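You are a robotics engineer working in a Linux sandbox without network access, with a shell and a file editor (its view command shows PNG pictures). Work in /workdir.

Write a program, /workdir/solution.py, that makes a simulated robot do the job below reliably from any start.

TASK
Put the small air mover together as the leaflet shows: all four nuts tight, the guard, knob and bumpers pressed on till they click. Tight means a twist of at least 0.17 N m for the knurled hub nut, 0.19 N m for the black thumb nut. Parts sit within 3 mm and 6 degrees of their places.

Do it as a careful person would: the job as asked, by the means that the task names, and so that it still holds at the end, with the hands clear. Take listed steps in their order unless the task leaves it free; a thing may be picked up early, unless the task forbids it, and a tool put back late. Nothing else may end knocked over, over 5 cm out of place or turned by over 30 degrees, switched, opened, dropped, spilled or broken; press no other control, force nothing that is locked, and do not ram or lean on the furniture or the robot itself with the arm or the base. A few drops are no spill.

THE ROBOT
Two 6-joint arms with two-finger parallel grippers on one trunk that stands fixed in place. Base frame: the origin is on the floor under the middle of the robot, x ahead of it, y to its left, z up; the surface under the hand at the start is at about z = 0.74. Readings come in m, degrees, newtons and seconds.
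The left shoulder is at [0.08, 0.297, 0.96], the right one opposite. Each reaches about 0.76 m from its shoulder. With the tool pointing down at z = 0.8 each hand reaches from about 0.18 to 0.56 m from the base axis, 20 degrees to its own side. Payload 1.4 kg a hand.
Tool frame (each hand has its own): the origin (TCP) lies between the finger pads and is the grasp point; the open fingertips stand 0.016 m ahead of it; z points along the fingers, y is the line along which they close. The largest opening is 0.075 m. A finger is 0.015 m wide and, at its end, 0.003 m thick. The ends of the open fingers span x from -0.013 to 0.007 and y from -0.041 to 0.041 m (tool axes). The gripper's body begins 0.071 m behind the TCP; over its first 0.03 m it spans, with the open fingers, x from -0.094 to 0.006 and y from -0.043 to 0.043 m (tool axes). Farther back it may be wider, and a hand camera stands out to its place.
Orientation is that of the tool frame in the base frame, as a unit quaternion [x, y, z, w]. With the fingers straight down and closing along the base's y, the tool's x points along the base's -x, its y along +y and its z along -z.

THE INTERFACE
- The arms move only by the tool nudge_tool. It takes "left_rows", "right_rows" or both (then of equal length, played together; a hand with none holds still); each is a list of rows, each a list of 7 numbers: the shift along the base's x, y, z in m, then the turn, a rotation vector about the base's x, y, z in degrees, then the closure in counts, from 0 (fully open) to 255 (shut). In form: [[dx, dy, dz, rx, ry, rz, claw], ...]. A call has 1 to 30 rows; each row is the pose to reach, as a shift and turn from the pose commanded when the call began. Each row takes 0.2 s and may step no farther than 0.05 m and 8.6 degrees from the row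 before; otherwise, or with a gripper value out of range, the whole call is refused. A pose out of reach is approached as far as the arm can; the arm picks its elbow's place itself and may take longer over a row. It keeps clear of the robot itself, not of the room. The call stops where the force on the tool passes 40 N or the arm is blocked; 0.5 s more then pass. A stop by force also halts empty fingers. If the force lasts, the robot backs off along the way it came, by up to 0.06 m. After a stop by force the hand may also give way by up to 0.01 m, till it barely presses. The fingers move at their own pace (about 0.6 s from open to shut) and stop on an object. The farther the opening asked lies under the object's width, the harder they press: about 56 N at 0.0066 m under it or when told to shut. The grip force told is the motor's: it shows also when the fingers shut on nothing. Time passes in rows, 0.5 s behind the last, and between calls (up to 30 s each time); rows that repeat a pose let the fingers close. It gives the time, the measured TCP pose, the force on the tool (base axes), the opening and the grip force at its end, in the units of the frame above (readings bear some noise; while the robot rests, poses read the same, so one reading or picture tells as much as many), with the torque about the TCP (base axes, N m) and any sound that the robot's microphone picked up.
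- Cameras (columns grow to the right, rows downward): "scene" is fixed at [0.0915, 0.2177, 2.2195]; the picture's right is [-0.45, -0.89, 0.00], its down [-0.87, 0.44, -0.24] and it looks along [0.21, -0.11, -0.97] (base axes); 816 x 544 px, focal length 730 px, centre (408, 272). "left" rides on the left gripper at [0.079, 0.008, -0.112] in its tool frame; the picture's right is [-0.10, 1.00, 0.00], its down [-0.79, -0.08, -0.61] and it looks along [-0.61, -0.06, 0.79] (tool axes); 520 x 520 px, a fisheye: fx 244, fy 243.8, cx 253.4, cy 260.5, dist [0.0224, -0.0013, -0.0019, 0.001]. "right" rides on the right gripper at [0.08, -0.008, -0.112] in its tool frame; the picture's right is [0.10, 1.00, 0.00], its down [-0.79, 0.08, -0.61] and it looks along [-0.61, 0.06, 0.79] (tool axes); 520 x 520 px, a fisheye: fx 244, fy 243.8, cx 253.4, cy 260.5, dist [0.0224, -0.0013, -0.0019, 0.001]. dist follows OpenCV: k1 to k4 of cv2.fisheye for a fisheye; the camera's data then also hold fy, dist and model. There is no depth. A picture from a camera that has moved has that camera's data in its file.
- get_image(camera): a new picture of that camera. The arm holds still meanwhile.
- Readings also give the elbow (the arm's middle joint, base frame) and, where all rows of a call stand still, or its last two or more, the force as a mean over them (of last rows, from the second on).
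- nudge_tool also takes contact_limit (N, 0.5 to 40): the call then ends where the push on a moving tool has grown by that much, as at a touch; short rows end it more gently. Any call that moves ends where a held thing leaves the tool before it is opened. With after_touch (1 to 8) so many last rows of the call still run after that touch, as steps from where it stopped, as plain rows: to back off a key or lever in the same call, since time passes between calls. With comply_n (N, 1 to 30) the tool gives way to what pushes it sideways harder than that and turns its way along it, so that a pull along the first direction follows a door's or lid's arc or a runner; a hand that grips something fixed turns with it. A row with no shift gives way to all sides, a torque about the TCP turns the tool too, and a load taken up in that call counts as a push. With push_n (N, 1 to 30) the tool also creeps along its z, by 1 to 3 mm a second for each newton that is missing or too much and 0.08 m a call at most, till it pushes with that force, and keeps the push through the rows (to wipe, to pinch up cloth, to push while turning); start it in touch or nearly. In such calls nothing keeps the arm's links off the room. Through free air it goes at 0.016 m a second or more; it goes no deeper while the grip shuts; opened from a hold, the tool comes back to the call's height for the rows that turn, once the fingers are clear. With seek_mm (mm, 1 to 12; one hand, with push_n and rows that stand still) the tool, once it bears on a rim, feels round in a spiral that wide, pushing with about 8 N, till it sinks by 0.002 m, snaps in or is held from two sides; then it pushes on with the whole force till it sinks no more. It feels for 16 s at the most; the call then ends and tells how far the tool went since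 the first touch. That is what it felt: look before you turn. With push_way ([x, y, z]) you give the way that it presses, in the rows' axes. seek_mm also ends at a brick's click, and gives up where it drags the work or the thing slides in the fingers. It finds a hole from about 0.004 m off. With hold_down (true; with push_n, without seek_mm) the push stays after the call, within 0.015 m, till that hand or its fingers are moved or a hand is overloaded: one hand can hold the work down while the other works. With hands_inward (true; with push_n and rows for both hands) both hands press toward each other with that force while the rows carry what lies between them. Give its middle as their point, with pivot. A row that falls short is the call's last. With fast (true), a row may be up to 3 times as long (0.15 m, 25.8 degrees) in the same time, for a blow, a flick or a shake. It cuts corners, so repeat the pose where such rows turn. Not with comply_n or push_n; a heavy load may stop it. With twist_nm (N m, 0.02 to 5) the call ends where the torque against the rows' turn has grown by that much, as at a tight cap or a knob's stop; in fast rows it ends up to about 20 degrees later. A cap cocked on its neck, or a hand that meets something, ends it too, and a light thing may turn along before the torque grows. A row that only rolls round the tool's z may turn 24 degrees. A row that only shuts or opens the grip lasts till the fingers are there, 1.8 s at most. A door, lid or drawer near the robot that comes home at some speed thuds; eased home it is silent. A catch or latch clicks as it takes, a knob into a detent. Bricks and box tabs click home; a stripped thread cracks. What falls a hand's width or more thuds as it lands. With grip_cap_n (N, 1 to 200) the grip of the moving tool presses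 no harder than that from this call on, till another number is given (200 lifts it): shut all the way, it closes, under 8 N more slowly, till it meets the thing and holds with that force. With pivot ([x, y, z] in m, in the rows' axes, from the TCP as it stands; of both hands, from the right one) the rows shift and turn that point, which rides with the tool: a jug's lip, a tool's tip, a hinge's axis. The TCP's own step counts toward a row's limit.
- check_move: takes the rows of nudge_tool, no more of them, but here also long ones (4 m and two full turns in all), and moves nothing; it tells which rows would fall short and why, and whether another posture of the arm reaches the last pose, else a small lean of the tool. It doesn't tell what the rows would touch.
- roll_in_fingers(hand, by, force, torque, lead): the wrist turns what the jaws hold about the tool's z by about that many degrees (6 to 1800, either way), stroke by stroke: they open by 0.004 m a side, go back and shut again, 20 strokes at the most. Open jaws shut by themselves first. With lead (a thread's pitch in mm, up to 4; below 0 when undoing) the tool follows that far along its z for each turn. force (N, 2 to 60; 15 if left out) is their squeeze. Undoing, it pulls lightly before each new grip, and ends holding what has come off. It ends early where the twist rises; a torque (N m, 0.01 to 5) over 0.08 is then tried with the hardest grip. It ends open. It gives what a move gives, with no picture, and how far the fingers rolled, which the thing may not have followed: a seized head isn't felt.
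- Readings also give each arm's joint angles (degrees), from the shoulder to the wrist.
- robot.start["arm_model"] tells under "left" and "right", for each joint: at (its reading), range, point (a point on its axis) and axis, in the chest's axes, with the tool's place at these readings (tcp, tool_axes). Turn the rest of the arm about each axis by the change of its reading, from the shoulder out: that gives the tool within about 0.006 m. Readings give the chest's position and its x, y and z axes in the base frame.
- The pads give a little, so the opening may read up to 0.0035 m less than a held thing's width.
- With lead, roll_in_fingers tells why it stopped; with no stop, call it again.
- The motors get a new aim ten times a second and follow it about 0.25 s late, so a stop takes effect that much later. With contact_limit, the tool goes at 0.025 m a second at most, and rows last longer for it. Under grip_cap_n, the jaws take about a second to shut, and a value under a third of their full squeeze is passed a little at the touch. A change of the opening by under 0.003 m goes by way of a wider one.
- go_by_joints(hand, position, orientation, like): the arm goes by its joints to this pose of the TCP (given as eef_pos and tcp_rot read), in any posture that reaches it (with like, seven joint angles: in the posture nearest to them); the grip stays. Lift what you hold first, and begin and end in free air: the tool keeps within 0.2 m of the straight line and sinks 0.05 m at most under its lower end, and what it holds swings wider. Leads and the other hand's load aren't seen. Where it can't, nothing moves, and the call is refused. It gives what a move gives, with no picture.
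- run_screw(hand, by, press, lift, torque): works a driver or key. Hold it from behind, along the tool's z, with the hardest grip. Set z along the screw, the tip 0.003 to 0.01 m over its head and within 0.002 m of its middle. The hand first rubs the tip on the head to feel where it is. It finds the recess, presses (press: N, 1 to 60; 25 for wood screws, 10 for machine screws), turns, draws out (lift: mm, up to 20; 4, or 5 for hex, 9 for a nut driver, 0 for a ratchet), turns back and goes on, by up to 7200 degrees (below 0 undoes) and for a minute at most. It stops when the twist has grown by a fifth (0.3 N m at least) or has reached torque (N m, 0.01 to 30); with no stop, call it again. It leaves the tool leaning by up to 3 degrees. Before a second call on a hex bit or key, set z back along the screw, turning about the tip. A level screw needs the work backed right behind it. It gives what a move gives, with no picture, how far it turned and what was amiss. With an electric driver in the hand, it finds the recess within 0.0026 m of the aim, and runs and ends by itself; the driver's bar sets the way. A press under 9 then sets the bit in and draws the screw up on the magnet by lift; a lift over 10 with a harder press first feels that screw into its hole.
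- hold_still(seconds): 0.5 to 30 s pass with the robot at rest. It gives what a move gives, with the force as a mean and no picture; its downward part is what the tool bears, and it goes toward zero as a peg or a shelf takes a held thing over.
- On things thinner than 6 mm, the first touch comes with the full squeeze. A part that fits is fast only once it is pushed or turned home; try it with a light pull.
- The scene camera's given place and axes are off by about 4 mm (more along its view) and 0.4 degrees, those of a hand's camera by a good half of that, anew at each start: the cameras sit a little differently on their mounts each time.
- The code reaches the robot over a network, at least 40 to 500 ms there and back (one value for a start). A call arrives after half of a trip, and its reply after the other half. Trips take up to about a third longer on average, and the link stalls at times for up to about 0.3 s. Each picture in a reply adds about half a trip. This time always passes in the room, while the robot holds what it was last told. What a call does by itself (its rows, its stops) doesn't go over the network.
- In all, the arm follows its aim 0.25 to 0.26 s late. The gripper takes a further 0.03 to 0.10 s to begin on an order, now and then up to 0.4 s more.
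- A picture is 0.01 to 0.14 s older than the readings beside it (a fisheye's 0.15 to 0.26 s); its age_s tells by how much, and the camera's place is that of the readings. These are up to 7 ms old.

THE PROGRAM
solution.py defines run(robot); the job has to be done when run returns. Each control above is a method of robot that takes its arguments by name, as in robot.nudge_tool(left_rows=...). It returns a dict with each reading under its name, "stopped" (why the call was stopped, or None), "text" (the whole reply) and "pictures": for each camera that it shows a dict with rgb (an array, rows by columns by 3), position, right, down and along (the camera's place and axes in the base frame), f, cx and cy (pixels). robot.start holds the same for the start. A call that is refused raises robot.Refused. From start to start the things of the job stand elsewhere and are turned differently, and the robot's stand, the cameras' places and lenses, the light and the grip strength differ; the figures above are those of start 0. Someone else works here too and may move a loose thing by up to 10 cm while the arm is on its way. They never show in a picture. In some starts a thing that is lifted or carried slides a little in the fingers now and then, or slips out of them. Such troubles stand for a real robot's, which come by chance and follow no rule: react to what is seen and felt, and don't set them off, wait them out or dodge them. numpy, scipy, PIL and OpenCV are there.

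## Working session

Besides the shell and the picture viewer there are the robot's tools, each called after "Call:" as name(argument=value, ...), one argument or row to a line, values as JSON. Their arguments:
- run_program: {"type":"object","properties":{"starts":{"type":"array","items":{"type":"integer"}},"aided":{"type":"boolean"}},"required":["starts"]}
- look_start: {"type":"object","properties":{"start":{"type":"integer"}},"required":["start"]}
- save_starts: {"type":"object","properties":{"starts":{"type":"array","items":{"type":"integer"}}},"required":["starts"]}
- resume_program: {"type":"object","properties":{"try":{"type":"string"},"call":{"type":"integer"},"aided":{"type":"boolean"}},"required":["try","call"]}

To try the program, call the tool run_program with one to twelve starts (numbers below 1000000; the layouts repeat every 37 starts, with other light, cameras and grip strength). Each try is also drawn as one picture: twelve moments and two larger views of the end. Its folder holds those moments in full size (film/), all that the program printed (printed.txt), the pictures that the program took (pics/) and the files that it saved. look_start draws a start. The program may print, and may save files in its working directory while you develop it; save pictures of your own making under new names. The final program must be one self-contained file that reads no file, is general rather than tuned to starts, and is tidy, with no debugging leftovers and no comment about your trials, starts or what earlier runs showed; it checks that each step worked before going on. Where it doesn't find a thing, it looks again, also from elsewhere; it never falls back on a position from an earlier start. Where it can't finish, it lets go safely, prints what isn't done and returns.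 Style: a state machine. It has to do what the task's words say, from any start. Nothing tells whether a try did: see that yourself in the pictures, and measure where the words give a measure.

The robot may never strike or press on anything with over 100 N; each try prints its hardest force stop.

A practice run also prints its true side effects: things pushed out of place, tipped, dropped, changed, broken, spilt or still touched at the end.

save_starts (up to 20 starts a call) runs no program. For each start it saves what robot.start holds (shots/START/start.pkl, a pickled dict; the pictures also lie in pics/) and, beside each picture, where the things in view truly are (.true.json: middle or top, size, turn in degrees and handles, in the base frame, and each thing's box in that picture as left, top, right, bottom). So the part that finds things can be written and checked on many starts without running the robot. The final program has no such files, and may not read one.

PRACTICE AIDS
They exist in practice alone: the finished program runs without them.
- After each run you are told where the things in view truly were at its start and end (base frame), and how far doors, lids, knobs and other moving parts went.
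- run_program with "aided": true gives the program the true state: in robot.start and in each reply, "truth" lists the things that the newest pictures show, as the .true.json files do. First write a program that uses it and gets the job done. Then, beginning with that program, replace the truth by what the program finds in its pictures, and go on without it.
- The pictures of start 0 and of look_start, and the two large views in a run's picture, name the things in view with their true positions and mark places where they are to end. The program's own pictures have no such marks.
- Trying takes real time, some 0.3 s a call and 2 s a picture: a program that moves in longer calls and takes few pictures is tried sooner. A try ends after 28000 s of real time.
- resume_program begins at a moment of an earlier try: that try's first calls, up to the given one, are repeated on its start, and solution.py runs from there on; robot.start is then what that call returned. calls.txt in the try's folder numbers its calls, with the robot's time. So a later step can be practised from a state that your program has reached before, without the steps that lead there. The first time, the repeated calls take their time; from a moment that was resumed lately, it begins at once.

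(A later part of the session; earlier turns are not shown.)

View /workdir/v/a.png

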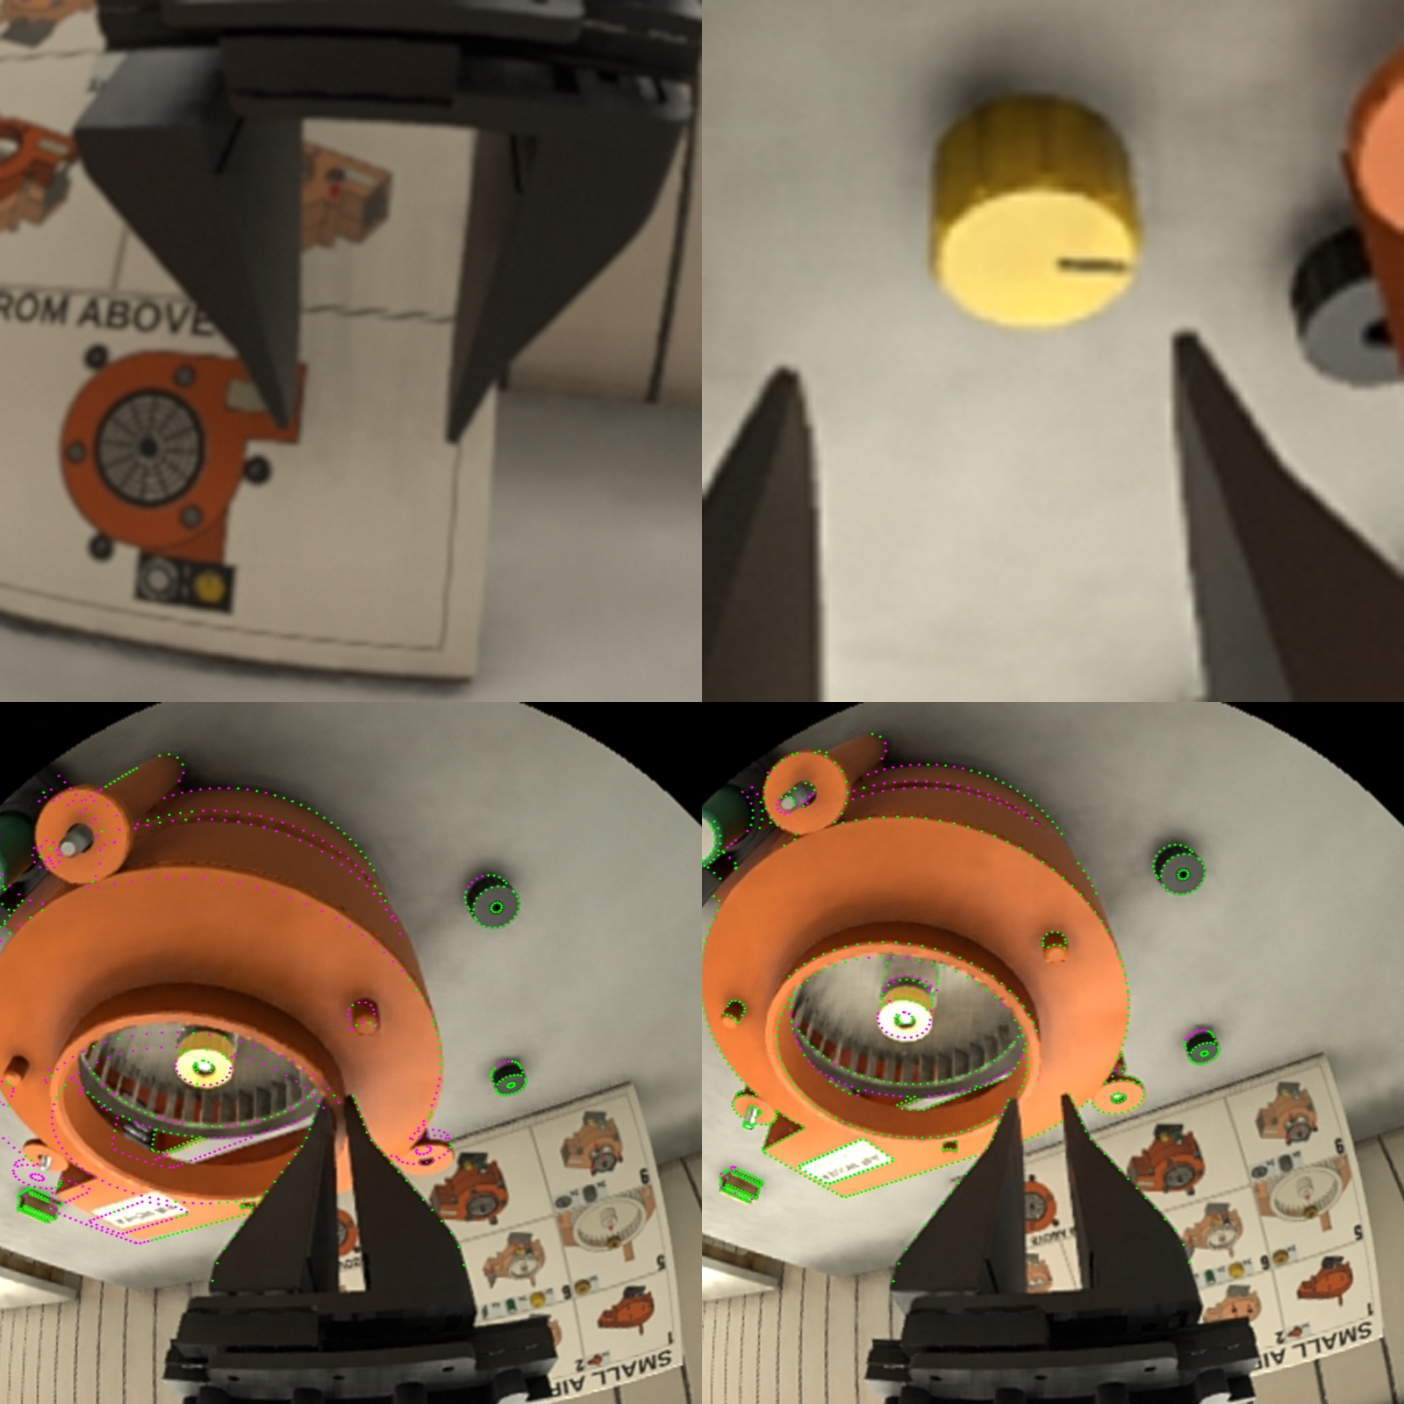

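```bash
cd /workdir; ls; wc -l src/*.py dev/*.py solution.py; cat src/a_base.py
```

```text
dev
pics
runs
shots
solution.py
src
start0
v
   141 src/a_base.py
   233 src/b_shapes.py
   220 src/c_vision.py
   158 src/d_arm.py
    87 src/e_world.py
   119 src/f_hand.py
    79 dev/ba.py
     3 dev/build.py
   956 dev/core.py
    71 dev/exp.py
    84 dev/harness.py
    19 dev/kin0.py
   104 dev/lib.py
    56 dev/models.py
    34 dev/ortho.py
    18 dev/reach.py
    14 dev/sheet.py
    10 dev/t1.py
     8 dev/t10.py
    21 dev/t11.py
    11 dev/t2.py
     7 dev/t3.py
    19 dev/t4.py
    37 dev/t5.py
    11 dev/t6.py
    16 dev/t7.py
    31 dev/t8.py
    24 dev/t9.py
   186 dev/vis.py
    20 solution.py
  2797 total
"""Assembles the small air mover with two arms and their hand cameras.

Every part has a simple solid model. The models' edges are fitted to the hand cameras' pictures, and one
Kalman filter keeps the poses of the parts together with the errors of the arms and the camera mounts.
A state machine works through the leaflet: find a part, pick it, line it up, set it in, fasten and check it.
Lengths are in metres and angles in radians, except in the part models (mm) and where degrees are named.
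"""
import itertools
from dataclasses import dataclass

import cv2
import numpy as np
from scipy import ndimage
from scipy.spatial.transform import Rotation

MM = 1e-3
DEG = np.pi / 180
TABLE = 0.74
UP = np.array([0.0, 0.0, 1.0])


# ---------------------------------------------------------------- poses

def turn(vector):
    return Rotation.from_rotvec(vector).as_matrix()


def turn_of(matrix):
    return Rotation.from_matrix(matrix).as_rotvec()


def about(axis, angle):
    """Rotation matrices about the x, y or z axis (0, 1, 2)."""
    c, s = np.cos(angle), np.sin(angle)
    i, j = (axis + 1) % 3, (axis + 2) % 3
    R = np.zeros(np.shape(angle) + (3, 3))
    R[..., axis, axis] = 1
    R[..., i, i], R[..., i, j], R[..., j, i], R[..., j, j] = c, -s, s, c
    return R


def frame(R, p):
    T = np.zeros(np.broadcast_shapes(np.shape(R)[:-2], np.shape(p)[:-1]) + (4, 4))
    T[..., :3, :3], T[..., :3, 3], T[..., 3, 3] = R, p, 1
    return T


def upright(x, y, z, yaw=0.0):
    return frame(about(2, yaw), [x, y, z])


def inverse(T):
    return np.linalg.inv(T)


def shifted(T, offset):
    return frame(T[..., :3, :3], T[..., :3, 3] + offset)


def carried(T, points):
    """Points given in the frame (or frames) T, in the outer frame."""
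    return points @ np.swapaxes(T[..., :3, :3], -1, -2) + T[..., None, :3, 3]


def yaw_of(T):
    return np.arctan2(T[1, 0], T[0, 0])


def wrapped(angle, period=2 * np.pi):
    return (angle + period / 2) % period - period / 2


def norm(v):
    return np.linalg.norm(v, axis=-1)


def difference(A, B):
    """The shift and turn that take pose B to pose A."""
    return np.concatenate([A[..., :3, 3] - B[..., :3, 3], turn_of(A[..., :3, :3] @ B[:3, :3].T)], -1)


def nudged(T, step):
    return frame(turn(step[..., 3:]) @ T[:3, :3], T[:3, 3] + step[..., :3])


def lever(arm):
    """Takes a small shift and turn at one point to those at a point this far from it."""
    M = np.eye(6)
    M[:3, 3:] = np.cross(arm, np.eye(3))
    return M


def both(R):
    return np.kron(np.eye(2), R)


# ---------------------------------------------------------------- the arm's joints

DOWN = np.diag([-1.0, 1.0, -1.0])
WRIST = np.array([-0.044, 0.0, -0.1663])
UPPER_ARM, FOREARM, FOREARM_RISE, WRIST_LINK = 0.264, 0.245, 0.06, 0.074
JOINT_LOW = np.array([-140, -80, 34, -84, -80, -114]) * DEG
JOINT_HIGH = np.array([140, 112, 165, 85, 80, 114]) * DEG


def pointing(heading, tilt):
    """The tool's orientation: jaws level, fingers leaning from straight down toward the heading."""
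    return about(2, heading) @ about(1, -np.asarray(tilt)) @ DOWN


def tool_at(root, q):
    """The tool's pose for the joints: swing, shoulder, elbow, wrist pitch, wrist lean and roll."""
    swing, a, elbow, wrist, lean, roll = np.moveaxis(q, -1, 0)
    b = a + elbow - np.pi / 2
    c = b + wrist - np.pi / 2
    out = 0.02 + UPPER_ARM * np.sin(a) + FOREARM * np.cos(b) + FOREARM_RISE * np.sin(b) - WRIST_LINK * np.sin(c)
    high = UPPER_ARM * np.cos(a) - FOREARM * np.sin(b) + FOREARM_RISE * np.cos(b) - WRIST_LINK * np.cos(c)
    R = about(2, swing) @ about(1, c) @ about(0, lean) @ about(2, roll) @ DOWN
    return frame(R, root + np.stack([out * np.cos(swing), out * np.sin(swing), high], -1) - R @ WRIST)


def joints_for(root, T):
    """The joints for a tool pose; out of reach, the elbow comes out straight."""
    x, y, z = np.moveaxis(T[..., :3, 3] + T[..., :3, :3] @ WRIST - root, -1, 0)
    swing = np.arctan2(y, x)
    M = about(2, -swing) @ T[..., :3, :3] @ DOWN
    pitch = np.arctan2(M[..., 0, 2], M[..., 2, 2])
    out = np.hypot(x, y) - 0.02 + WRIST_LINK * np.sin(pitch)
    high = z + WRIST_LINK * np.cos(pitch)
    fore = np.hypot(FOREARM, FOREARM_RISE)
    bend = np.arccos(np.clip((out ** 2 + high ** 2 - UPPER_ARM ** 2 - fore ** 2) / (2 * UPPER_ARM * fore), -1, 1))
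    shoulder = np.arctan2(out, high) - np.arctan2(fore * np.sin(bend), UPPER_ARM + fore * np.cos(bend))
    elbow = bend + np.arctan2(FOREARM_RISE, FOREARM)
    return np.stack([swing, shoulder, elbow, pitch + np.pi - shoulder - elbow,
                     -np.arcsin(np.clip(M[..., 1, 2], -1, 1)), np.arctan2(M[..., 1, 0], M[..., 1, 1])], -1)


def joint_room(q):
    return np.minimum(q - JOINT_LOW, JOINT_HIGH - q).min(-1)
```

```bash
cd /workdir; cat src/b_shapes.py
```

```text
# ---------------------------------------------------------------- solid models

# Colours relative to the table top: the top face and the side face.
PAINT = {
    'orange': ((1.5, 0.8, 0.4), (1.0, 0.45, 0.16)),
    'black': ((0.45, 0.45, 0.47), (0.22, 0.22, 0.23)),
    'finger': ((0.3, 0.3, 0.3), (0.3, 0.3, 0.3)),
    'steel': ((1.25, 1.25, 1.25), (0.75, 0.75, 0.75)),
    'white': ((1.5, 1.48, 1.38), (0.95, 0.92, 0.85)),
    'blue': ((0.35, 0.55, 1.1), (0.12, 0.25, 0.6)),
    'grey': ((0.88, 0.88, 0.9), (0.5, 0.5, 0.52)),
    'yellow': ((1.5, 1.3, 0.45), (1.0, 0.8, 0.15)),
    'brass': ((1.2, 0.9, 0.3), (0.7, 0.5, 0.15)),
    'green': ((0.35, 0.9, 0.55), (0.15, 0.55, 0.3)),
    'wood': ((1.15, 0.85, 0.52), (0.85, 0.58, 0.32)),
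    'label': ((1.6, 1.6, 1.45), (1.6, 1.6, 1.45)),
}
FAR = 9.0


@dataclass
class Tube:
    """An upright cylinder, with or without a bore, or an arc of one (mm, degrees)."""
    paint: str
    centre: tuple
    radius: float
    z: tuple
    bore: float = 0.0
    arc: tuple = (0, 360)


@dataclass
class Block:
    """A box, turned about the z axis; with other spans at its top, a wedge (mm, degrees)."""
    paint: str
    x: tuple
    y: tuple
    z: tuple
    yaw: float = 0.0
    top: tuple = None

    def corners(self):
        spans = [(self.x, self.y), self.top or (self.x, self.y)]
        points = [[(x[i], y[j], z) for i, j in ((0, 0), (1, 0), (1, 1), (0, 1))] for (x, y), z in zip(spans, self.z)]
        return np.array(points) * MM @ about(2, self.yaw * DEG).T


class Shape:
    """Tubes and blocks that rays can be cast at, with points along their edges."""

    def __init__(self, pieces, step=4 * MM):
        tubes = [p for p in pieces if isinstance(p, Tube)]
        blocks = [p for p in pieces if isinstance(p, Block)]
        self.tubes = np.array([[*t.centre, t.radius, *t.z, t.bore] for t in tubes]).reshape(-1, 6) * MM
        self.arcs = np.array([t.arc for t in tubes]).reshape(-1, 2) * DEG
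        self.colours = np.array([[*PAINT[p.paint], PAINT[p.paint][1]] for p in tubes + blocks])
        self.colours[:len(tubes), 2][self.tubes[:, 5] < 20 * MM] *= 0.4
        points, tangents, flanks, planes = [], [], [], []

        def spread(length, least):
            n = max(least, int(length / step))
            return (np.arange(n) + 0.5) / max(n, 1)

        for k, ((x, y, radius, z0, z1, bore), (a0, a1)) in enumerate(zip(self.tubes, self.arcs)):
            for r, z in itertools.product([radius, bore] if bore else [radius], (z0, z1)):
                a = a0 + (a1 - a0) * spread(r * (a1 - a0), 24 if r > 8 * MM else 12)
                points.append(np.c_[x + r * np.cos(a), y + r * np.sin(a), z + 0 * a])
                tangents.append(np.c_[-np.sin(a), np.cos(a), 0 * a])
            flanks += [(k, z0 + f * (z1 - z0), side) for f in spread(z1 - z0, 0) for side in (1, -1)]
        for block in blocks:
            low, high = block.corners()
            low_next, high_next = np.roll(low, -1, 0), np.roll(high, -1, 0)
            for p, q in zip(np.r_[low, high, low], np.r_[low_next, high_next, high]):
                f = spread(norm(q - p), int(norm(q - p) > 2 * MM))[:, None]
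                points.append(p + f * (q - p))
                tangents.append(np.tile((q - p) / norm(q - p), (len(f), 1)))
            normals = np.r_[[UP, -UP], np.cross(low_next - low, high - low)]
            planes.append(np.c_[normals, (normals * np.r_[high[:1], low[:1], low]).sum(1)])
        self.points, self.tangents = np.vstack(points), np.vstack(tangents)
        self.flanks = np.array(flanks).reshape(-1, 3)
        self.planes = np.array(planes).reshape(-1, 6, 4)
        self.low, self.high = self.points.min(0), self.points.max(0)
        self.middle = (self.low + self.high) / 2
        self.radius = norm(self.points - self.middle).max() + 2 * MM
        self.field = None

    def edges(self, eye):
        """Edge points and their tangents, with the outlines of the tubes as seen from the eye."""
        tubes = self.tubes[self.flanks[:, 0].astype(int)]
        d = eye[:2] - tubes[:, :2]
        a = np.arctan2(d[:, 1], d[:, 0]) + self.flanks[:, 2] * np.arccos(np.minimum(tubes[:, 2] / norm(d), 1))
        outline = np.c_[tubes[:, :2] + tubes[:, 2:3] * np.c_[np.cos(a), np.sin(a)], self.flanks[:, 1]]
        return np.r_[self.points, outline], np.r_[self.tangents, np.tile(UP, (len(a), 1))]

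    def cast(self, origins, rays):
        """The depth at which each ray meets the shape, and the colour there."""
        rays = np.where(np.abs(rays) < 1e-9, 1e-9, rays)
        dx, dy, dz = rays.T[..., None]
        x, y, radius, z0, z1, bore = self.tubes.T
        ox, oy, oz = origins[:, :1] - x, origins[:, 1:2] - y, origins[:, 2:]
        partial = self.arcs[:, 1] - self.arcs[:, 0] < 6.28
        a0, a1 = self.arcs[partial].T

        def hits(t, inside):
            if partial.any():
                a = np.arctan2((oy + t * dy)[:, partial], (ox + t * dx)[:, partial])
                inside[:, partial] &= (a - a0) % (2 * np.pi) < a1 - a0
            return np.where(inside & (t > 0), t, FAR)

        t = (np.where(dz < 0, z1, z0) - oz) / dz
        r2 = (ox + t * dx) ** 2 + (oy + t * dy) ** 2
        ends = hits(t, (r2 < radius ** 2) & (r2 >= bore ** 2))
        A, B, walls = dx * dx + dy * dy, ox * dx + oy * dy, []
        for r, sign in ((radius, -1), (bore, 1)):
            square = B * B - A * (ox * ox + oy * oy - r * r)
            t = (sign * np.sqrt(np.maximum(square, 0)) - B) / A
            walls.append(hits(t, (square > 0) & (oz + t * dz > z0) & (oz + t * dz < z1)))
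        normals = self.planes[..., :3].transpose(1, 2, 0)
        rate = rays @ normals + 1e-30
        t = (self.planes[..., 3].T[:, None] - origins @ normals) / rate
        entry = np.where(rate < 0, t, -FAR)
        first = entry.max(0)
        first = np.where((first > 0) & (first < np.where(rate > 0, t, FAR).min(0)), first, FAR)
        depths = np.hstack([ends, np.where(entry[0] == first, first, FAR), walls[0], first, walls[1]])
        best = depths.argmin(1)
        return depths[np.arange(len(rays)), best], self.colours[best % len(self.colours), best // len(self.colours)]

    def distance(self, points):
        """How far the points lie from the shape and from the space under it, up to 0.03 m."""
        cell, margin = 1.5 * MM, 30 * MM
        corner = self.low - [margin, margin, 0]
        if self.field is None:
            x, y, z = (np.arange(a, b + margin, cell) for a, b in zip(corner, self.high))
            origins = np.stack(np.meshgrid(x, y, [1.0], indexing='ij'), -1).reshape(-1, 3)
            heights = 1 - self.cast(origins, np.tile(-UP, (len(origins), 1)))[0].reshape(len(x), len(y))
            self.field = (ndimage.distance_transform_edt(heights[..., None] < z) * cell - cell / 2).astype(np.float32)
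        index = (points - corner) / cell
        index[:, 2] = np.maximum(index[:, 2], 0)
        near = ((index >= 0) & (index <= np.array(self.field.shape) - 1)).all(1)
        result = np.full(len(points), margin)
        result[near] = np.minimum(ndimage.map_coordinates(self.field, index[near].T, order=1), margin)
        return result


def polar(radius, degrees):
    return radius * np.cos(degrees * DEG), radius * np.sin(degrees * DEG)


# The shells' frames: the origin under the middle of the round wall, x toward the snout.
O = (0, 0)
PINS = [polar(42, a) for a in (90, 210, 330)]
POSTS = [polar(102, a) for a in (-5, 130, 250)]
PEGS = [polar(73, a) for a in (70, 190, 310)]
KNOB_SHAFT, SOCKET, SLOT = (70, -116), (22, -116), (126.1, 54)


def shell_walls(height):
    return [Tube('orange', O, 90, (0, height), 86, (90, 374)),
            Block('orange', (0, 134.8), (86, 90), (0, height)),
            Block('orange', (83.2, 134.8), (18, 22), (0, height))]


SHAPES = {
    'lower': Shape(
        shell_walls(42.2)
        + [Tube('orange', O, 89, (0, 5)), Block('orange', (0, 134.8), (19, 89), (0, 5)),
           Block('orange', (9.5, 79.7), (-95.7, -40), (0, 5))]
        + [Block('orange', x, y, (0, 42.2)) for x in ((119, 123.2), (129, 133)) for y in ((21, 27.7), (80.3, 87))]
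        + [Tube('orange', c, 3, (5, 29)) for c in PINS] + [Tube('steel', c, 3, (29, 31.2)) for c in PINS]
        + [Tube('orange', c, 7.7, (0, 86.2)) for c in POSTS] + [Tube('steel', c, 2.5, (86.2, 103.6)) for c in POSTS]
        + [Block('black', (2.7, 89.5), (-137.2, -94.7), (0, 14.2)),
           Block('black', (48.5, 91.6), (-137.4, -94.6), (14.2, 32)),
           Tube('black', KNOB_SHAFT, 2.5, (32, 43)), Tube('steel', KNOB_SHAFT, 2.5, (43, 44)),
           Tube('black', SOCKET, 17.8, (14.2, 32), 13.3)]),
    'upper': Shape(
        shell_walls(46.8)
        + [Tube('orange', O, 89, (43.8, 46.8), 50.7), Tube('orange', O, 55, (43.8, 60.7), 49.7),
           Block('orange', (55, 134.8), (19, 89), (43.8, 46.8)), Block('orange', (0, 56), (60, 89), (43.8, 46.8)),
           Block('label', (66.6, 129), (43.2, 69.8), (46.8, 47))]
        + [Tube('orange', c, 12.8, (43.7, 46.8), 3.5) for c in POSTS]
        + [Tube('orange', c, 3.7, (46.8, 55.3)) for c in PEGS]),
    'motor': Shape(
        [Tube('steel', O, 24.6, (0, 22.3)), Tube('steel', O, 7.6, (22.3, 27)), Tube('steel', O, 3.7, (27, 62.7))]
        + [Tube('steel', c, 9.3, (0, 2), 4) for c in PINS]
        + [Block('steel', (20, 37), (-6.9, 6.9), (0, 2), a) for a in (90, 210, 330)]),
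    'impeller': Shape([Tube('white', O, 66.4, (0, 27.8), 55.3), Tube('white', O, 65.4, (0, 3.2), 3.8),
                       Tube('white', O, 12.9, (3.2, 22.7), 3.8)]),
    'guard': Shape([Tube('black', O, 54.7, (0, 9.7)), Tube('black', O, 12.2, (9.7, 27))]),
    'mount': Shape([Tube('blue', O, 9.85, (0, 12.5), 3.8)]),
    'nut': Shape([Tube('black', O, 12.3, (0, 13.8), 2.8)]),
    'hub nut': Shape([Tube('brass', O, 11.4, (0, 13), 3.8)]),
    'bumper': Shape([Tube('grey', O, 10, (0, 16.2))]),
    'knob': Shape([Tube('yellow', O, 13.3, (0, 16.7))]),
    'capacitor': Shape([Tube('green', O, 12.5, (0, 45.7)), Tube('steel', O, 10.2, (45.7, 45.8))]),
    'grille': Shape([Block('black', (-2.2, 2.2), (-28.8, 28.8), (0, 78)),
                     Block('black', (-2.2, 2.2), (-31.2, 31.2), (0, 36.2))]),
    'stand': Shape([Block('wood', (-17.8, 17.8), (-21.9, 21.9), (0, 5)),
                    Block('wood', (-11.5, -3), (-21.9, 21.9), (5, 21)),
                    Block('wood', (3, 11.5), (-21.9, 21.9), (5, 21))]),
}

# A finger's sections in the tool's frame: z, the x of its back edge, its thickness.
FINGER = [(-68, -95, 24.4), (-53, -90, 24.2), (-11.5, -29, 7.0), (16, -7, 2.9)]


def gripper_shape(gap):
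    """The fingers at this opening and the body behind them."""
    pieces = [Block('finger', (-94, 9), (-60, 60), (-100, -68))]
    for side, ((z0, x0, t0), (z1, x1, t1)) in itertools.product((1, -1), zip(FINGER, FINGER[1:])):
        y0, y1 = (sorted([side * gap / MM / 2, side * (gap / MM / 2 + t)]) for t in (t0, t1))
        pieces.append(Block('finger', (x0, 7), y0, (z0, z1), top=((x1, 7), y1)))
    shape = Shape(pieces)
    x, y, z = shape.points.T
    slanted = (x > 6.9 * MM) & (np.abs(y) > gap / 2 + 2 * MM) & (z > -62 * MM) & (np.abs(shape.tangents[:, 2]) > 0.5)
    shape.points, shape.tangents = shape.points[slanted], shape.tangents[slanted]
    return shape


def gripper_points(gap):
    """Points on the outside of the hand, in the tool's frame."""
    z, back, thickness = np.array(FINGER).T
    points = []
    for level in (16, 12, 8, 3, -3, -10, -17, -25, -34, -43, -53, -66):
        x0, t = np.interp(level, z, back), np.interp(level, z, thickness)
        for x in np.linspace(7, x0, 3 + int((7 - x0) / 15)):
            points += [(x, side * (gap / MM / 2 + y), level) for side in (1, -1) for y in (0, t)]
    points += itertools.product(np.linspace(-94, 9, 6), np.linspace(-60, 60, 7), [-70])
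    points += itertools.product((74, 96), (-19, 0, 19), (-108, -130))
    points += itertools.product((20, 40, 58), [0], [-114])
    points += itertools.product((-80, -110, -140), (-32, 0, 32), (-130, -190))
    return np.array(points) * MM
```

```bash
cd /workdir; cat src/c_vision.py
```

```text
# ---------------------------------------------------------------- pictures

class Picture:
    """A fisheye picture, with its colours taken relative to the table top."""

    def __init__(self, data):
        self.focal = np.array([data['f'], data['fy']])
        self.centre = np.array([data['cx'], data['cy']])
        self.bend = np.r_[np.array(data['dist'])[::-1], 1]
        u, _, v = np.linalg.svd(np.array([data['right'], data['down'], data['along']]).T)
        self.told = frame(u @ v, data['position'])
        self.rgb = data['rgb'].astype(np.float32)
        height, width = self.rgb.shape[:2]
        self.valid = cv2.circle(np.zeros((height, width), np.uint8), (width // 2, height // 2), 275, 1, -1)
        self.valid[:3] = self.valid[-3:] = self.valid[:, :3] = self.valid[:, -3:] = 0
        self.pose, self.colour = None, None

    def project(self, points):
        local = (points - self.pose[:3, 3]) @ self.pose[:3, :3]
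        r = norm(local[..., :2]) + 1e-12
        angle = np.arctan2(r, local[..., 2])
        return self.centre + self.focal * local[..., :2] * (angle * np.polyval(self.bend, angle ** 2) / r)[..., None]

    def rays(self, pixels):
        flat = (pixels - self.centre) / self.focal
        angle = r = norm(flat) + 1e-12
        for _ in range(4):
            angle = r / np.polyval(self.bend, angle ** 2)
        return np.c_[flat * (np.sin(angle) / r)[:, None], np.cos(angle)] @ self.pose[:3, :3].T

    def sample(self, image, pixels):
        grid = pixels.astype(np.float32).reshape(len(pixels), -1, 2)
        values = cv2.remap(image, grid, None, cv2.INTER_LINEAR)
        return values.reshape(pixels.shape[:-1] + image.shape[2:])

    def cast(self, bodies, rays):
        """For each ray the depth, the index of the body met (-1: the table) and its colour."""
        eye = self.pose[:3, 3]
        depth = np.minimum((TABLE - eye[2]) / np.minimum(rays[:, 2], -1e-3), FAR - 1)
        who, colour = np.full(len(rays), -1), np.ones((len(rays), 3))
        for k, body in enumerate(bodies):
            T = body.pose
            origin, local = (eye - T[:3, 3]) @ T[:3, :3], rays @ T[:3, :3]
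            to_middle = body.shape.middle - origin
            near = np.flatnonzero(to_middle @ to_middle - np.maximum(local @ to_middle, 0) ** 2 < body.shape.radius ** 2)
            if len(near):
                t, paint = body.shape.cast(origin[None], local[near])
                first = t < depth[near]
                depth[near[first]], who[near[first]], colour[near[first]] = t[first], k, paint[first]
        return depth, who, colour

    def balance(self, bodies, fallback):
        """Finds the table's colour among the pixels that should show bare table, and returns it."""
        pixels = np.argwhere(self.valid[::8, ::8])[:, ::-1] * 8
        rays = self.rays(pixels)
        depth, who, _ = self.cast(bodies, rays)
        x, y, _ = (self.pose[:3, 3] + rays * depth[:, None]).T
        seen = self.rgb[pixels[:, 1], pixels[:, 0]][(who < 0) & (x > 0.36) & (x < 0.68) & (np.abs(y) < 0.55)]
        grey = fallback
        if len(seen) > 60:
            logs = np.log(seen + 4)
            marks = np.c_[(logs - logs.mean(1, keepdims=True)) / 0.03, logs.mean(1) / 0.25]
            alike = norm(marks[::4, None] - marks) < 1
            grey = np.median(seen[alike[alike.sum(1).argmax()]], 0)
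        self.colour = (self.rgb / grey).astype(np.float32)
        return grey

    def edges(self, body, bodies):
        """The body's edge points that should show, their pixels and normals, and the colour step across them."""
        T, eye = body.pose, self.pose[:3, 3]
        points, tangents = body.shape.edges((eye - T[:3, 3]) @ T[:3, :3])
        points, tangents = carried(T, points), tangents @ T[:3, :3].T
        pixels = self.project(points)
        keep = self.sample(self.valid, pixels) > 0
        points, tangents, pixels = points[keep], tangents[keep], pixels[keep]
        along = (self.project(points + 1e-4 * tangents) - pixels) / 1e-4
        normals = along[:, ::-1] * [-1, 1] / (norm(along)[:, None] + 1e-12)
        probes = np.vstack([pixels + k * normals for k in (0.15, -0.15, 1, -1)])
        depth, _, colour = self.cast(bodies, self.rays(probes))
        depth, colour, distance = depth.reshape(4, -1), colour.reshape(4, -1, 3), norm(points - eye)
        step = colour[2] - colour[3]
        keep = ((depth[:2].min(0) > distance - 4 * MM) & (depth[:2].max(0) > distance - 0.8 * MM)
                & (np.abs(step).max(1) > 0.15) & (np.abs(step - colour[0] + colour[1]).max(1) < 0.05)
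                & (norm(along) * distance / self.focal[0] > 0.25))
        return points[keep], pixels[keep], normals[keep], step[keep]

    def peaks(self, pixels, normals, step, reach):
        """Where along each normal the picture has a colour step like the expected one, and how clearly."""
        offsets = np.arange(-reach - 1, reach + 1.01, 0.5)
        wanted = step - 0.8 * step.mean(1, keepdims=True)
        line = pixels[:, None] + offsets[:, None] * normals[:, None]
        beside = normals[:, None, ::-1] * [0.8, -0.8]
        colours = sum(self.sample(self.colour, line + k * beside) for k in (-1, 0, 1)) / 3
        slope = np.einsum('nsc,nc->ns', colours[:, 2:] - colours[:, :-2], wanted) / (step * wanted).sum(1)[:, None]
        slope *= self.sample(self.valid, line[:, 1:-1])
        left, middle, right = slope[:, :-2], slope[:, 1:-1], slope[:, 2:]
        top = (middle >= left) & (middle > right) & (middle > 0.05)
        where = offsets[2:-2] + top * 0.25 * (left - right) / np.where(top, left - 2 * middle + right, -1)
        return where, top * np.minimum(middle / 0.2, 1)

    def slopes(self, points, pixels, normals, origin):
        """How far the pixels move along their normals for a shift and a turn (about the origin) of the points."""
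        g = np.stack([((self.project(points + 1e-5 * e) - pixels) * normals).sum(1) / 1e-5 for e in np.eye(3)], 1)
        return np.c_[g, np.cross(points - origin, g)]


def matched(where, strength, expected, blur):
    """The peak that each edge point most likely belongs to, and the trust in that."""
    weight = strength * np.exp(-0.5 * ((where - expected[:, None]) / blur) ** 2)
    total = weight.sum(1)
    return (weight * where).sum(1) / (total + 1e-9), total / (total + 0.15)


# ---------------------------------------------------------------- what is believed about the world

def spread(shift, turns):
    """A covariance from the deviations of a shift (mm) and a turn (degrees)."""
    return np.diag(np.r_[np.broadcast_to(shift, 3) * MM, np.broadcast_to(turns, 3) * DEG] ** 2)


class Body:
    """A part, a camera or the fingers: placed relative to a parent (or the room), with six error states."""

    def __init__(self, kind, shape, parent, local):
        self.kind, self.shape, self.parent, self.local = kind, shape, parent, local
        self.slot = None
        self.match, self.shown = 0.0, 0

    @property
    def pose(self):
        return self.local if self.parent is None else self.parent.pose @ self.local

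    @property
    def place(self):
        return self.pose[:3, 3]

    def sensitivity(self):
        return np.eye(6) if self.parent is None else both(self.parent.pose[:3, :3])

    def correct(self, step):
        self.local = nudged(self.local, step)


class Belief:
    """A Kalman filter over the error states of the arms and all bodies, updated by fitting edges."""

    WIDE = ((16, (8, 6, 4, 3)), (8, (3, 2, 1.5)), (4, (1.5, 1, 0.8)), (3, (0.8, 0.8)))
    NARROW = ((7, (3, 2, 1.5)), (3, (1.2, 0.8, 0.8)))
    MODEL_ERROR = spread(0.25, 0.2)

    def __init__(self):
        self.nodes, self.P = [], np.zeros((0, 0))

    def add(self, node, covariance):
        n, k = len(self.P), len(covariance)
        node.slot = slice(n, n + k)
        self.P = np.pad(self.P, (0, k))
        self.P[node.slot, node.slot] = covariance
        self.nodes.append(node)
        return node

    def reset(self, body, parent, pose, covariance):
        body.parent, body.local = parent, pose if parent is None else inverse(parent.pose) @ pose
        self.P[body.slot] = self.P[:, body.slot] = 0
        self.P[body.slot, body.slot] = covariance

    def loosen(self, body, covariance):
        self.P[body.slot, body.slot] += covariance

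    def motion(self, node, point):
        """How the node shifts at that point, and turns, with each error state."""
        H = np.zeros((6, len(self.P)))
        while node is not None:
            H[:, node.slot] += lever(point - node.pose[:3, 3]) @ node.sensitivity()
            node = node.parent
        return H

    def correct(self, step):
        for node in self.nodes:
            node.correct(step[node.slot])

    def fit(self, picture, camera, subjects, bodies, schedule):
        """Moves all estimates so that the subjects' edges meet the picture's; all bodies may hide them.

        Returns the correction made and the covariance that goes with it.
        """
        done, P = np.zeros(len(self.P)), self.P
        for body in subjects:
            body.match, body.shown = 0.0, 0
        for reach, blurs in schedule:
            picture.pose = camera.pose
            terms = []
            for body in subjects:
                points, pixels, normals, step = picture.edges(body, bodies)
                body.shown = len(points)
                if len(points) >= 6:
                    terms.append((body, picture.slopes(points, pixels, normals, body.place),
                                  *picture.peaks(pixels, normals, step, reach)))
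            if not terms:
                break
            H = np.vstack([self.motion(b, b.place) - self.motion(camera, b.place) for b, *_ in terms])
            S = H @ self.P @ H.T + np.kron(np.eye(len(terms)), self.MODEL_ERROR)
            here = H @ done
            move, information, pull = np.zeros(len(H)), np.zeros_like(S), np.zeros(len(H))
            for blur in np.repeat(blurs, 3):
                for k, (body, J, where, strength) in enumerate(terms):
                    own = slice(6 * k, 6 * k + 6)
                    found, trust = matched(where, strength, J @ move[own], blur)
                    weighted = J.T * trust / (2 * blur * blur)
                    information[own, own], pull[own], body.match = weighted @ J, weighted @ found, trust.mean()
                gain = inverse(np.eye(len(S)) + information @ S)
                force = gain @ (pull + information @ here)
                move = S @ force - here
            total = self.P @ H.T @ force
            self.correct(total - done)
            done, P = total, self.P - self.P @ H.T @ gain @ information @ H @ self.P
        picture.pose = camera.pose
        return done, (P + P.T) / 2
```

```bash
cd /workdir; cat src/d_arm.py src/e_world.py
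```

```text
# ---------------------------------------------------------------- the arms

class Trouble(Exception):
    """A step did not work out; the message says how."""


class Arm:
    """One arm: its readings, the correction from them to the true pose, and its moves.

    Error states: six joint offsets, three sags, a shift of the whole arm, and a drift that changes as it moves.
    """

    DRIFT = spread(0.9, 0.22)
    LAG = np.array([0.1, 0.4, 0.3, 0.65, 0.55, 0.65]) * DEG
    OPENING = 0.075

    def __init__(self, robot, belief, name):
        self.robot, self.belief, self.name = robot, belief, name
        self.side = 1 if name == 'left' else -1
        self.root = np.array([0.06, 0.3 * self.side, 0.96])
        self.parent, self.slot, self.held, self.reply = None, None, None, robot.start
        self.errors = np.zeros(18)
        self.read = self.aim = self.told_pose()
        self.pose, self.claw, self.grey = self.read, 0, np.full(3, 150.0)
        mixing = np.eye(18)
        mixing[9:12, :6] = -self.jacobian()[:3]
        sizes = np.r_[np.array([0.6, 0.9, 0.9, 3, 2, 1.5, 0.7, 0.7, 0.7]) * DEG, [6 * MM] * 3]
        belief.add(self, mixing @ np.diag(np.r_[sizes ** 2, np.diag(self.DRIFT)]) @ mixing.T)
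        self.mount = inverse(self.read) @ Picture(robot.start['pictures'][name]).told
        self.camera = belief.add(Body('camera', None, self, self.mount), spread(2.2, 0.3))
        self.fingers = belief.add(Body('fingers', None, self, np.eye(4)), spread(0.1, 0.05))

    def told(self, key):
        return np.array(self.reply[f'{self.name}_{key}'])

    def told_pose(self):
        return frame(Rotation.from_quat(self.told('tcp_rot')).as_matrix(), self.told('eef_pos'))

    @property
    def gap(self):
        return float(self.told('finger_gap'))

    @staticmethod
    def sag(q):
        """How the three sags enter the joints."""
        M = np.zeros(q.shape + (3,))
        total = np.cumsum(q[..., 1:4], -1)
        M[..., 1, 0], M[..., 2, 1], M[..., 3, 2] = np.moveaxis(np.sin(total), -1, 0)
        return M

    def offsets(self, q):
        return self.errors[:6] + self.sag(q) @ self.errors[6:9]

    def true_at(self, q):
        T = tool_at(self.root, q + self.offsets(q))
        return frame(turn(self.errors[15:]) @ T[..., :3, :3], T[..., :3, 3] + self.errors[9:12] + self.errors[12:15])

    def joints(self, pose):
        """The joint readings at which the tool truly has this pose."""
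        T = frame(turn(-self.errors[15:]) @ pose[..., :3, :3], pose[..., :3, 3] - self.errors[9:12] - self.errors[12:15])
        q = joints_for(self.root, T)
        return q - self.offsets(q - self.offsets(q))

    def reading_for(self, pose):
        return tool_at(self.root, self.joints(pose))

    def jacobian(self):
        q = joints_for(self.root, self.read)
        q = q + self.offsets(q)
        return difference(tool_at(self.root, q + 1e-5 * np.eye(6)), tool_at(self.root, q)).T / 1e-5

    def sensitivity(self):
        J = self.jacobian()
        return np.hstack([J, J @ self.sag(joints_for(self.root, self.read)), np.eye(6, 3), np.eye(6)])

    def correct(self, step):
        self.errors = self.errors + step
        self.pose = self.true_at(joints_for(self.root, self.read))

    def update(self, read):
        """Takes a new reading; the farther the arm went, the less is known of its drift."""
        step = difference(read, self.read)
        kept = np.exp(-(norm(step[:3]) + 0.15 * norm(step[3:])) / 0.12)
        drift = slice(self.slot.start + 12, self.slot.stop)
        self.belief.P[drift] *= kept
        self.belief.P[:, drift] *= kept
        self.belief.P[drift, drift] += (1 - kept ** 2) * self.DRIFT
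        self.read = read
        self.correct(np.r_[np.zeros(12), (kept - 1) * self.errors[12:]])

    def call(self, control, **arguments):
        self.reply = getattr(self.robot, control)(**arguments)
        self.update(self.told_pose())
        return self.reply

    def picture(self):
        picture = Picture(self.robot.get_image(camera=self.name)['pictures'][self.name])
        self.update(picture.told @ inverse(self.mount))
        self.fingers.shape = gripper_shape(self.gap)
        picture.pose = self.camera.pose
        return picture

    def play(self, aims, rest=0, **options):
        """Runs through these commanded poses, one a row. Returns why it was stopped, if it was."""
        aims = list(aims) + [aims[-1]] * rest
        for first in range(0, len(aims), 30):
            part = np.array(aims[first:first + 30])
            rows = np.c_[difference(part, self.aim) / np.repeat([1, DEG], 3), np.full(len(part), self.claw)]
            reply = self.call('nudge_tool', **{f'{self.name}_rows': rows.tolist()}, **options)
            self.aim = self.read if reply['stopped'] or 'push_n' in options else part[-1]
            if reply['stopped']:
                return reply['stopped']
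        return None

    def relax(self):
        """In free air the joints trail their command by no more than their friction allows."""
        q = joints_for(self.root, self.read)
        self.aim = tool_at(self.root, q + np.clip(joints_for(self.root, self.aim) - q, -self.LAG, self.LAG))

    def paced(self, aims, speed):
        """Rows along these commanded poses, at most so many metres a row, eased at both ends."""
        aims = [self.aim] + list(aims)
        steps = np.array([difference(b, a) for a, b in zip(aims, aims[1:])])
        rows = np.maximum(norm(steps[:, :3]) / speed, norm(steps[:, 3:]) / min(7 * DEG, 4 * speed)) + 1e-6
        ends = np.r_[0, np.cumsum(rows)]
        count = int(np.ceil(ends[-1]))
        pace = np.ones(1) if ends[-1] < 0.5 else np.r_[0.5, np.ones(count - 1), 0.5]
        marks = np.interp(np.cumsum(pace) / pace.sum() * ends[-1], ends, np.arange(len(aims)))
        index = np.minimum(marks.astype(int), len(steps) - 1)
        return [nudged(aims[k], steps[k] * (mark - k)) for k, mark in zip(index, marks)]

    def move(self, *poses, speed=0.03, rest=0, **options):
        """Goes through these true poses in straight lines."""
        return self.play(self.paced([self.reading_for(p) for p in poses], speed), rest, **options)

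    def shift(self, offset, speed=0.02, rest=0, **options):
        return self.play(self.paced([shifted(self.aim, offset)], speed), rest, **options)

    def steer(self, pose, speed=0.008, rest=1, **options):
        """Makes up the shift that is missing to this true pose; small turns would only upset the wrist."""
        return self.shift(pose[:3, 3] - self.pose[:3, 3], speed, rest, **options)

    def open_to(self, gap):
        self.claw = int(np.clip(round(255 * (1 - gap / self.OPENING)), 0, 255))

    def grip(self, gap, **options):
        self.open_to(gap)
        self.play([self.aim], **options)

    def outline(self, gap=None):
        """Points on the hand and on what it holds, in the tool's frame."""
        points = gripper_points(max(self.gap, self.OPENING * (1 - self.claw / 255)) if gap is None else gap)
        if self.held is None:
            return points
        own = self.held.shape.points
        return np.r_[points, carried(self.held.local, own[::1 + len(own) // 300])]


# ---------------------------------------------------------------- the table and what stands on it

STAND_FRONT, STAND_TOP = 0.165, 0.905


def flat(shift, yaw):
    """The covariance of something that stands on a level seat."""
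    return spread([shift, shift, 0.15], [0.1, 0.1, yaw])


class World:
    """The arms and the things found so far: looking at them, and moving among them."""

    def __init__(self, robot):
        self.belief = Belief()
        self.arms = [Arm(robot, self.belief, name) for name in ('left', 'right')]
        self.things = []

    def add(self, kind, pose, covariance):
        self.things.append(self.belief.add(Body(kind, SHAPES[kind], None, pose), covariance))
        return self.things[-1]

    def calibrate(self, arm, picture):
        """Finds how the camera sits on the hand from the outline of the fingers."""
        arm.grey = picture.balance([arm.fingers] + self.things, arm.grey)
        _, self.belief.P = self.belief.fit(picture, arm.camera, [arm.fingers], [arm.fingers], Belief.WIDE)

    def look(self, arm, picture=None, schedule=Belief.NARROW):
        """Takes a picture and fits all things in it; each thing's match tells how well it was seen."""
        picture = picture or arm.picture()
        bodies = [arm.fingers] + self.things
        arm.grey = picture.balance(bodies, arm.grey)
        for body in bodies:
            body.match, body.shown = 0.0, 0
        subjects = [b for b in bodies if norm(b.place - arm.camera.place) < 0.35 + 3 * b.shape.radius]
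        done, P = self.belief.fit(picture, arm.camera, subjects, bodies, schedule)
        self.belief.P = P
        return picture

    def clearance(self, poses, points, ignore=()):
        """For each tool pose, how far these points of the hand stay from all things (0.03 m at most)."""
        placed = carried(poses, points).reshape(-1, 3)
        room = np.full(len(placed), 0.03)
        for thing in self.things:
            if thing not in ignore and not isinstance(thing.parent, Arm):
                T = thing.pose
                middle = carried(T, thing.shape.middle[None])[0]
                near = np.flatnonzero((np.abs(placed - middle) < thing.shape.radius + 0.03).all(1))
                if len(near):
                    room[near] = np.minimum(room[near], thing.shape.distance((placed[near] - T[:3, 3]) @ T[:3, :3]))
        x, _, z = placed.T
        stand = np.maximum(x - STAND_FRONT, z - STAND_TOP)
        return np.minimum.reduce([room, z - TABLE + 8 * MM, stand]).reshape(len(poses), -1).min(1)

    def route(self, arm, goal):
        """Joint readings along a free way to the goal: straight up, over on an arc, and straight down."""
        points, best = arm.outline(), None
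        heights = (0, 0.025, 0.05, 0.09, 0.13)
        ends = []
        for pose in (arm.pose, goal):
            q = arm.joints(shifted(pose, np.outer(heights, UP)))
            ends.append(q[:1 + int(np.cumprod(joint_room(q[1:]) > -2 * DEG).sum())])
        s = np.linspace(0, 1, 25)[:, None]
        arc = np.sin(np.pi / 2 * np.minimum(1, 3 * np.minimum(s, 1 - s))) * [0, -DEG, 0, 0, 0, 0]
        at_ends = self.clearance(np.array([arm.pose, goal]), points)
        options = itertools.product(range(len(ends[0])), range(len(ends[1])), (0, 6, 13, 22, 35))
        for i, j, lift in sorted(options, key=lambda o: heights[o[0]] + heights[o[1]] + o[2] / 100):
            q = ends[0][i] * (1 - s) + ends[1][j] * s + lift * arc
            poses = arm.true_at(q)
            wanted = np.minimum.reduce([np.full(len(q), 0.02),
                                        at_ends[0] - MM + 0.5 * norm(poses[:, :3, 3] - arm.pose[:3, 3]),
                                        at_ends[1] - MM + 0.5 * norm(poses[:, :3, 3] - goal[:3, 3])])
            lack = (wanted - self.clearance(poses, points)).max()
            if best is None or lack < best[0]:
                best = lack, np.r_[ends[0][1:i + 1], q[1:], ends[1][:j][::-1]]
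            if lack <= 0:
                break
        if best[0] > 0.012:
            raise Trouble('there is no free way for the hand')
        return best[1]

    def travel(self, arm, goal, rest=2):
        stopped = arm.play(arm.paced(tool_at(arm.root, self.route(arm, goal)), 0.04), rest)
        arm.relax()
        return stopped
```

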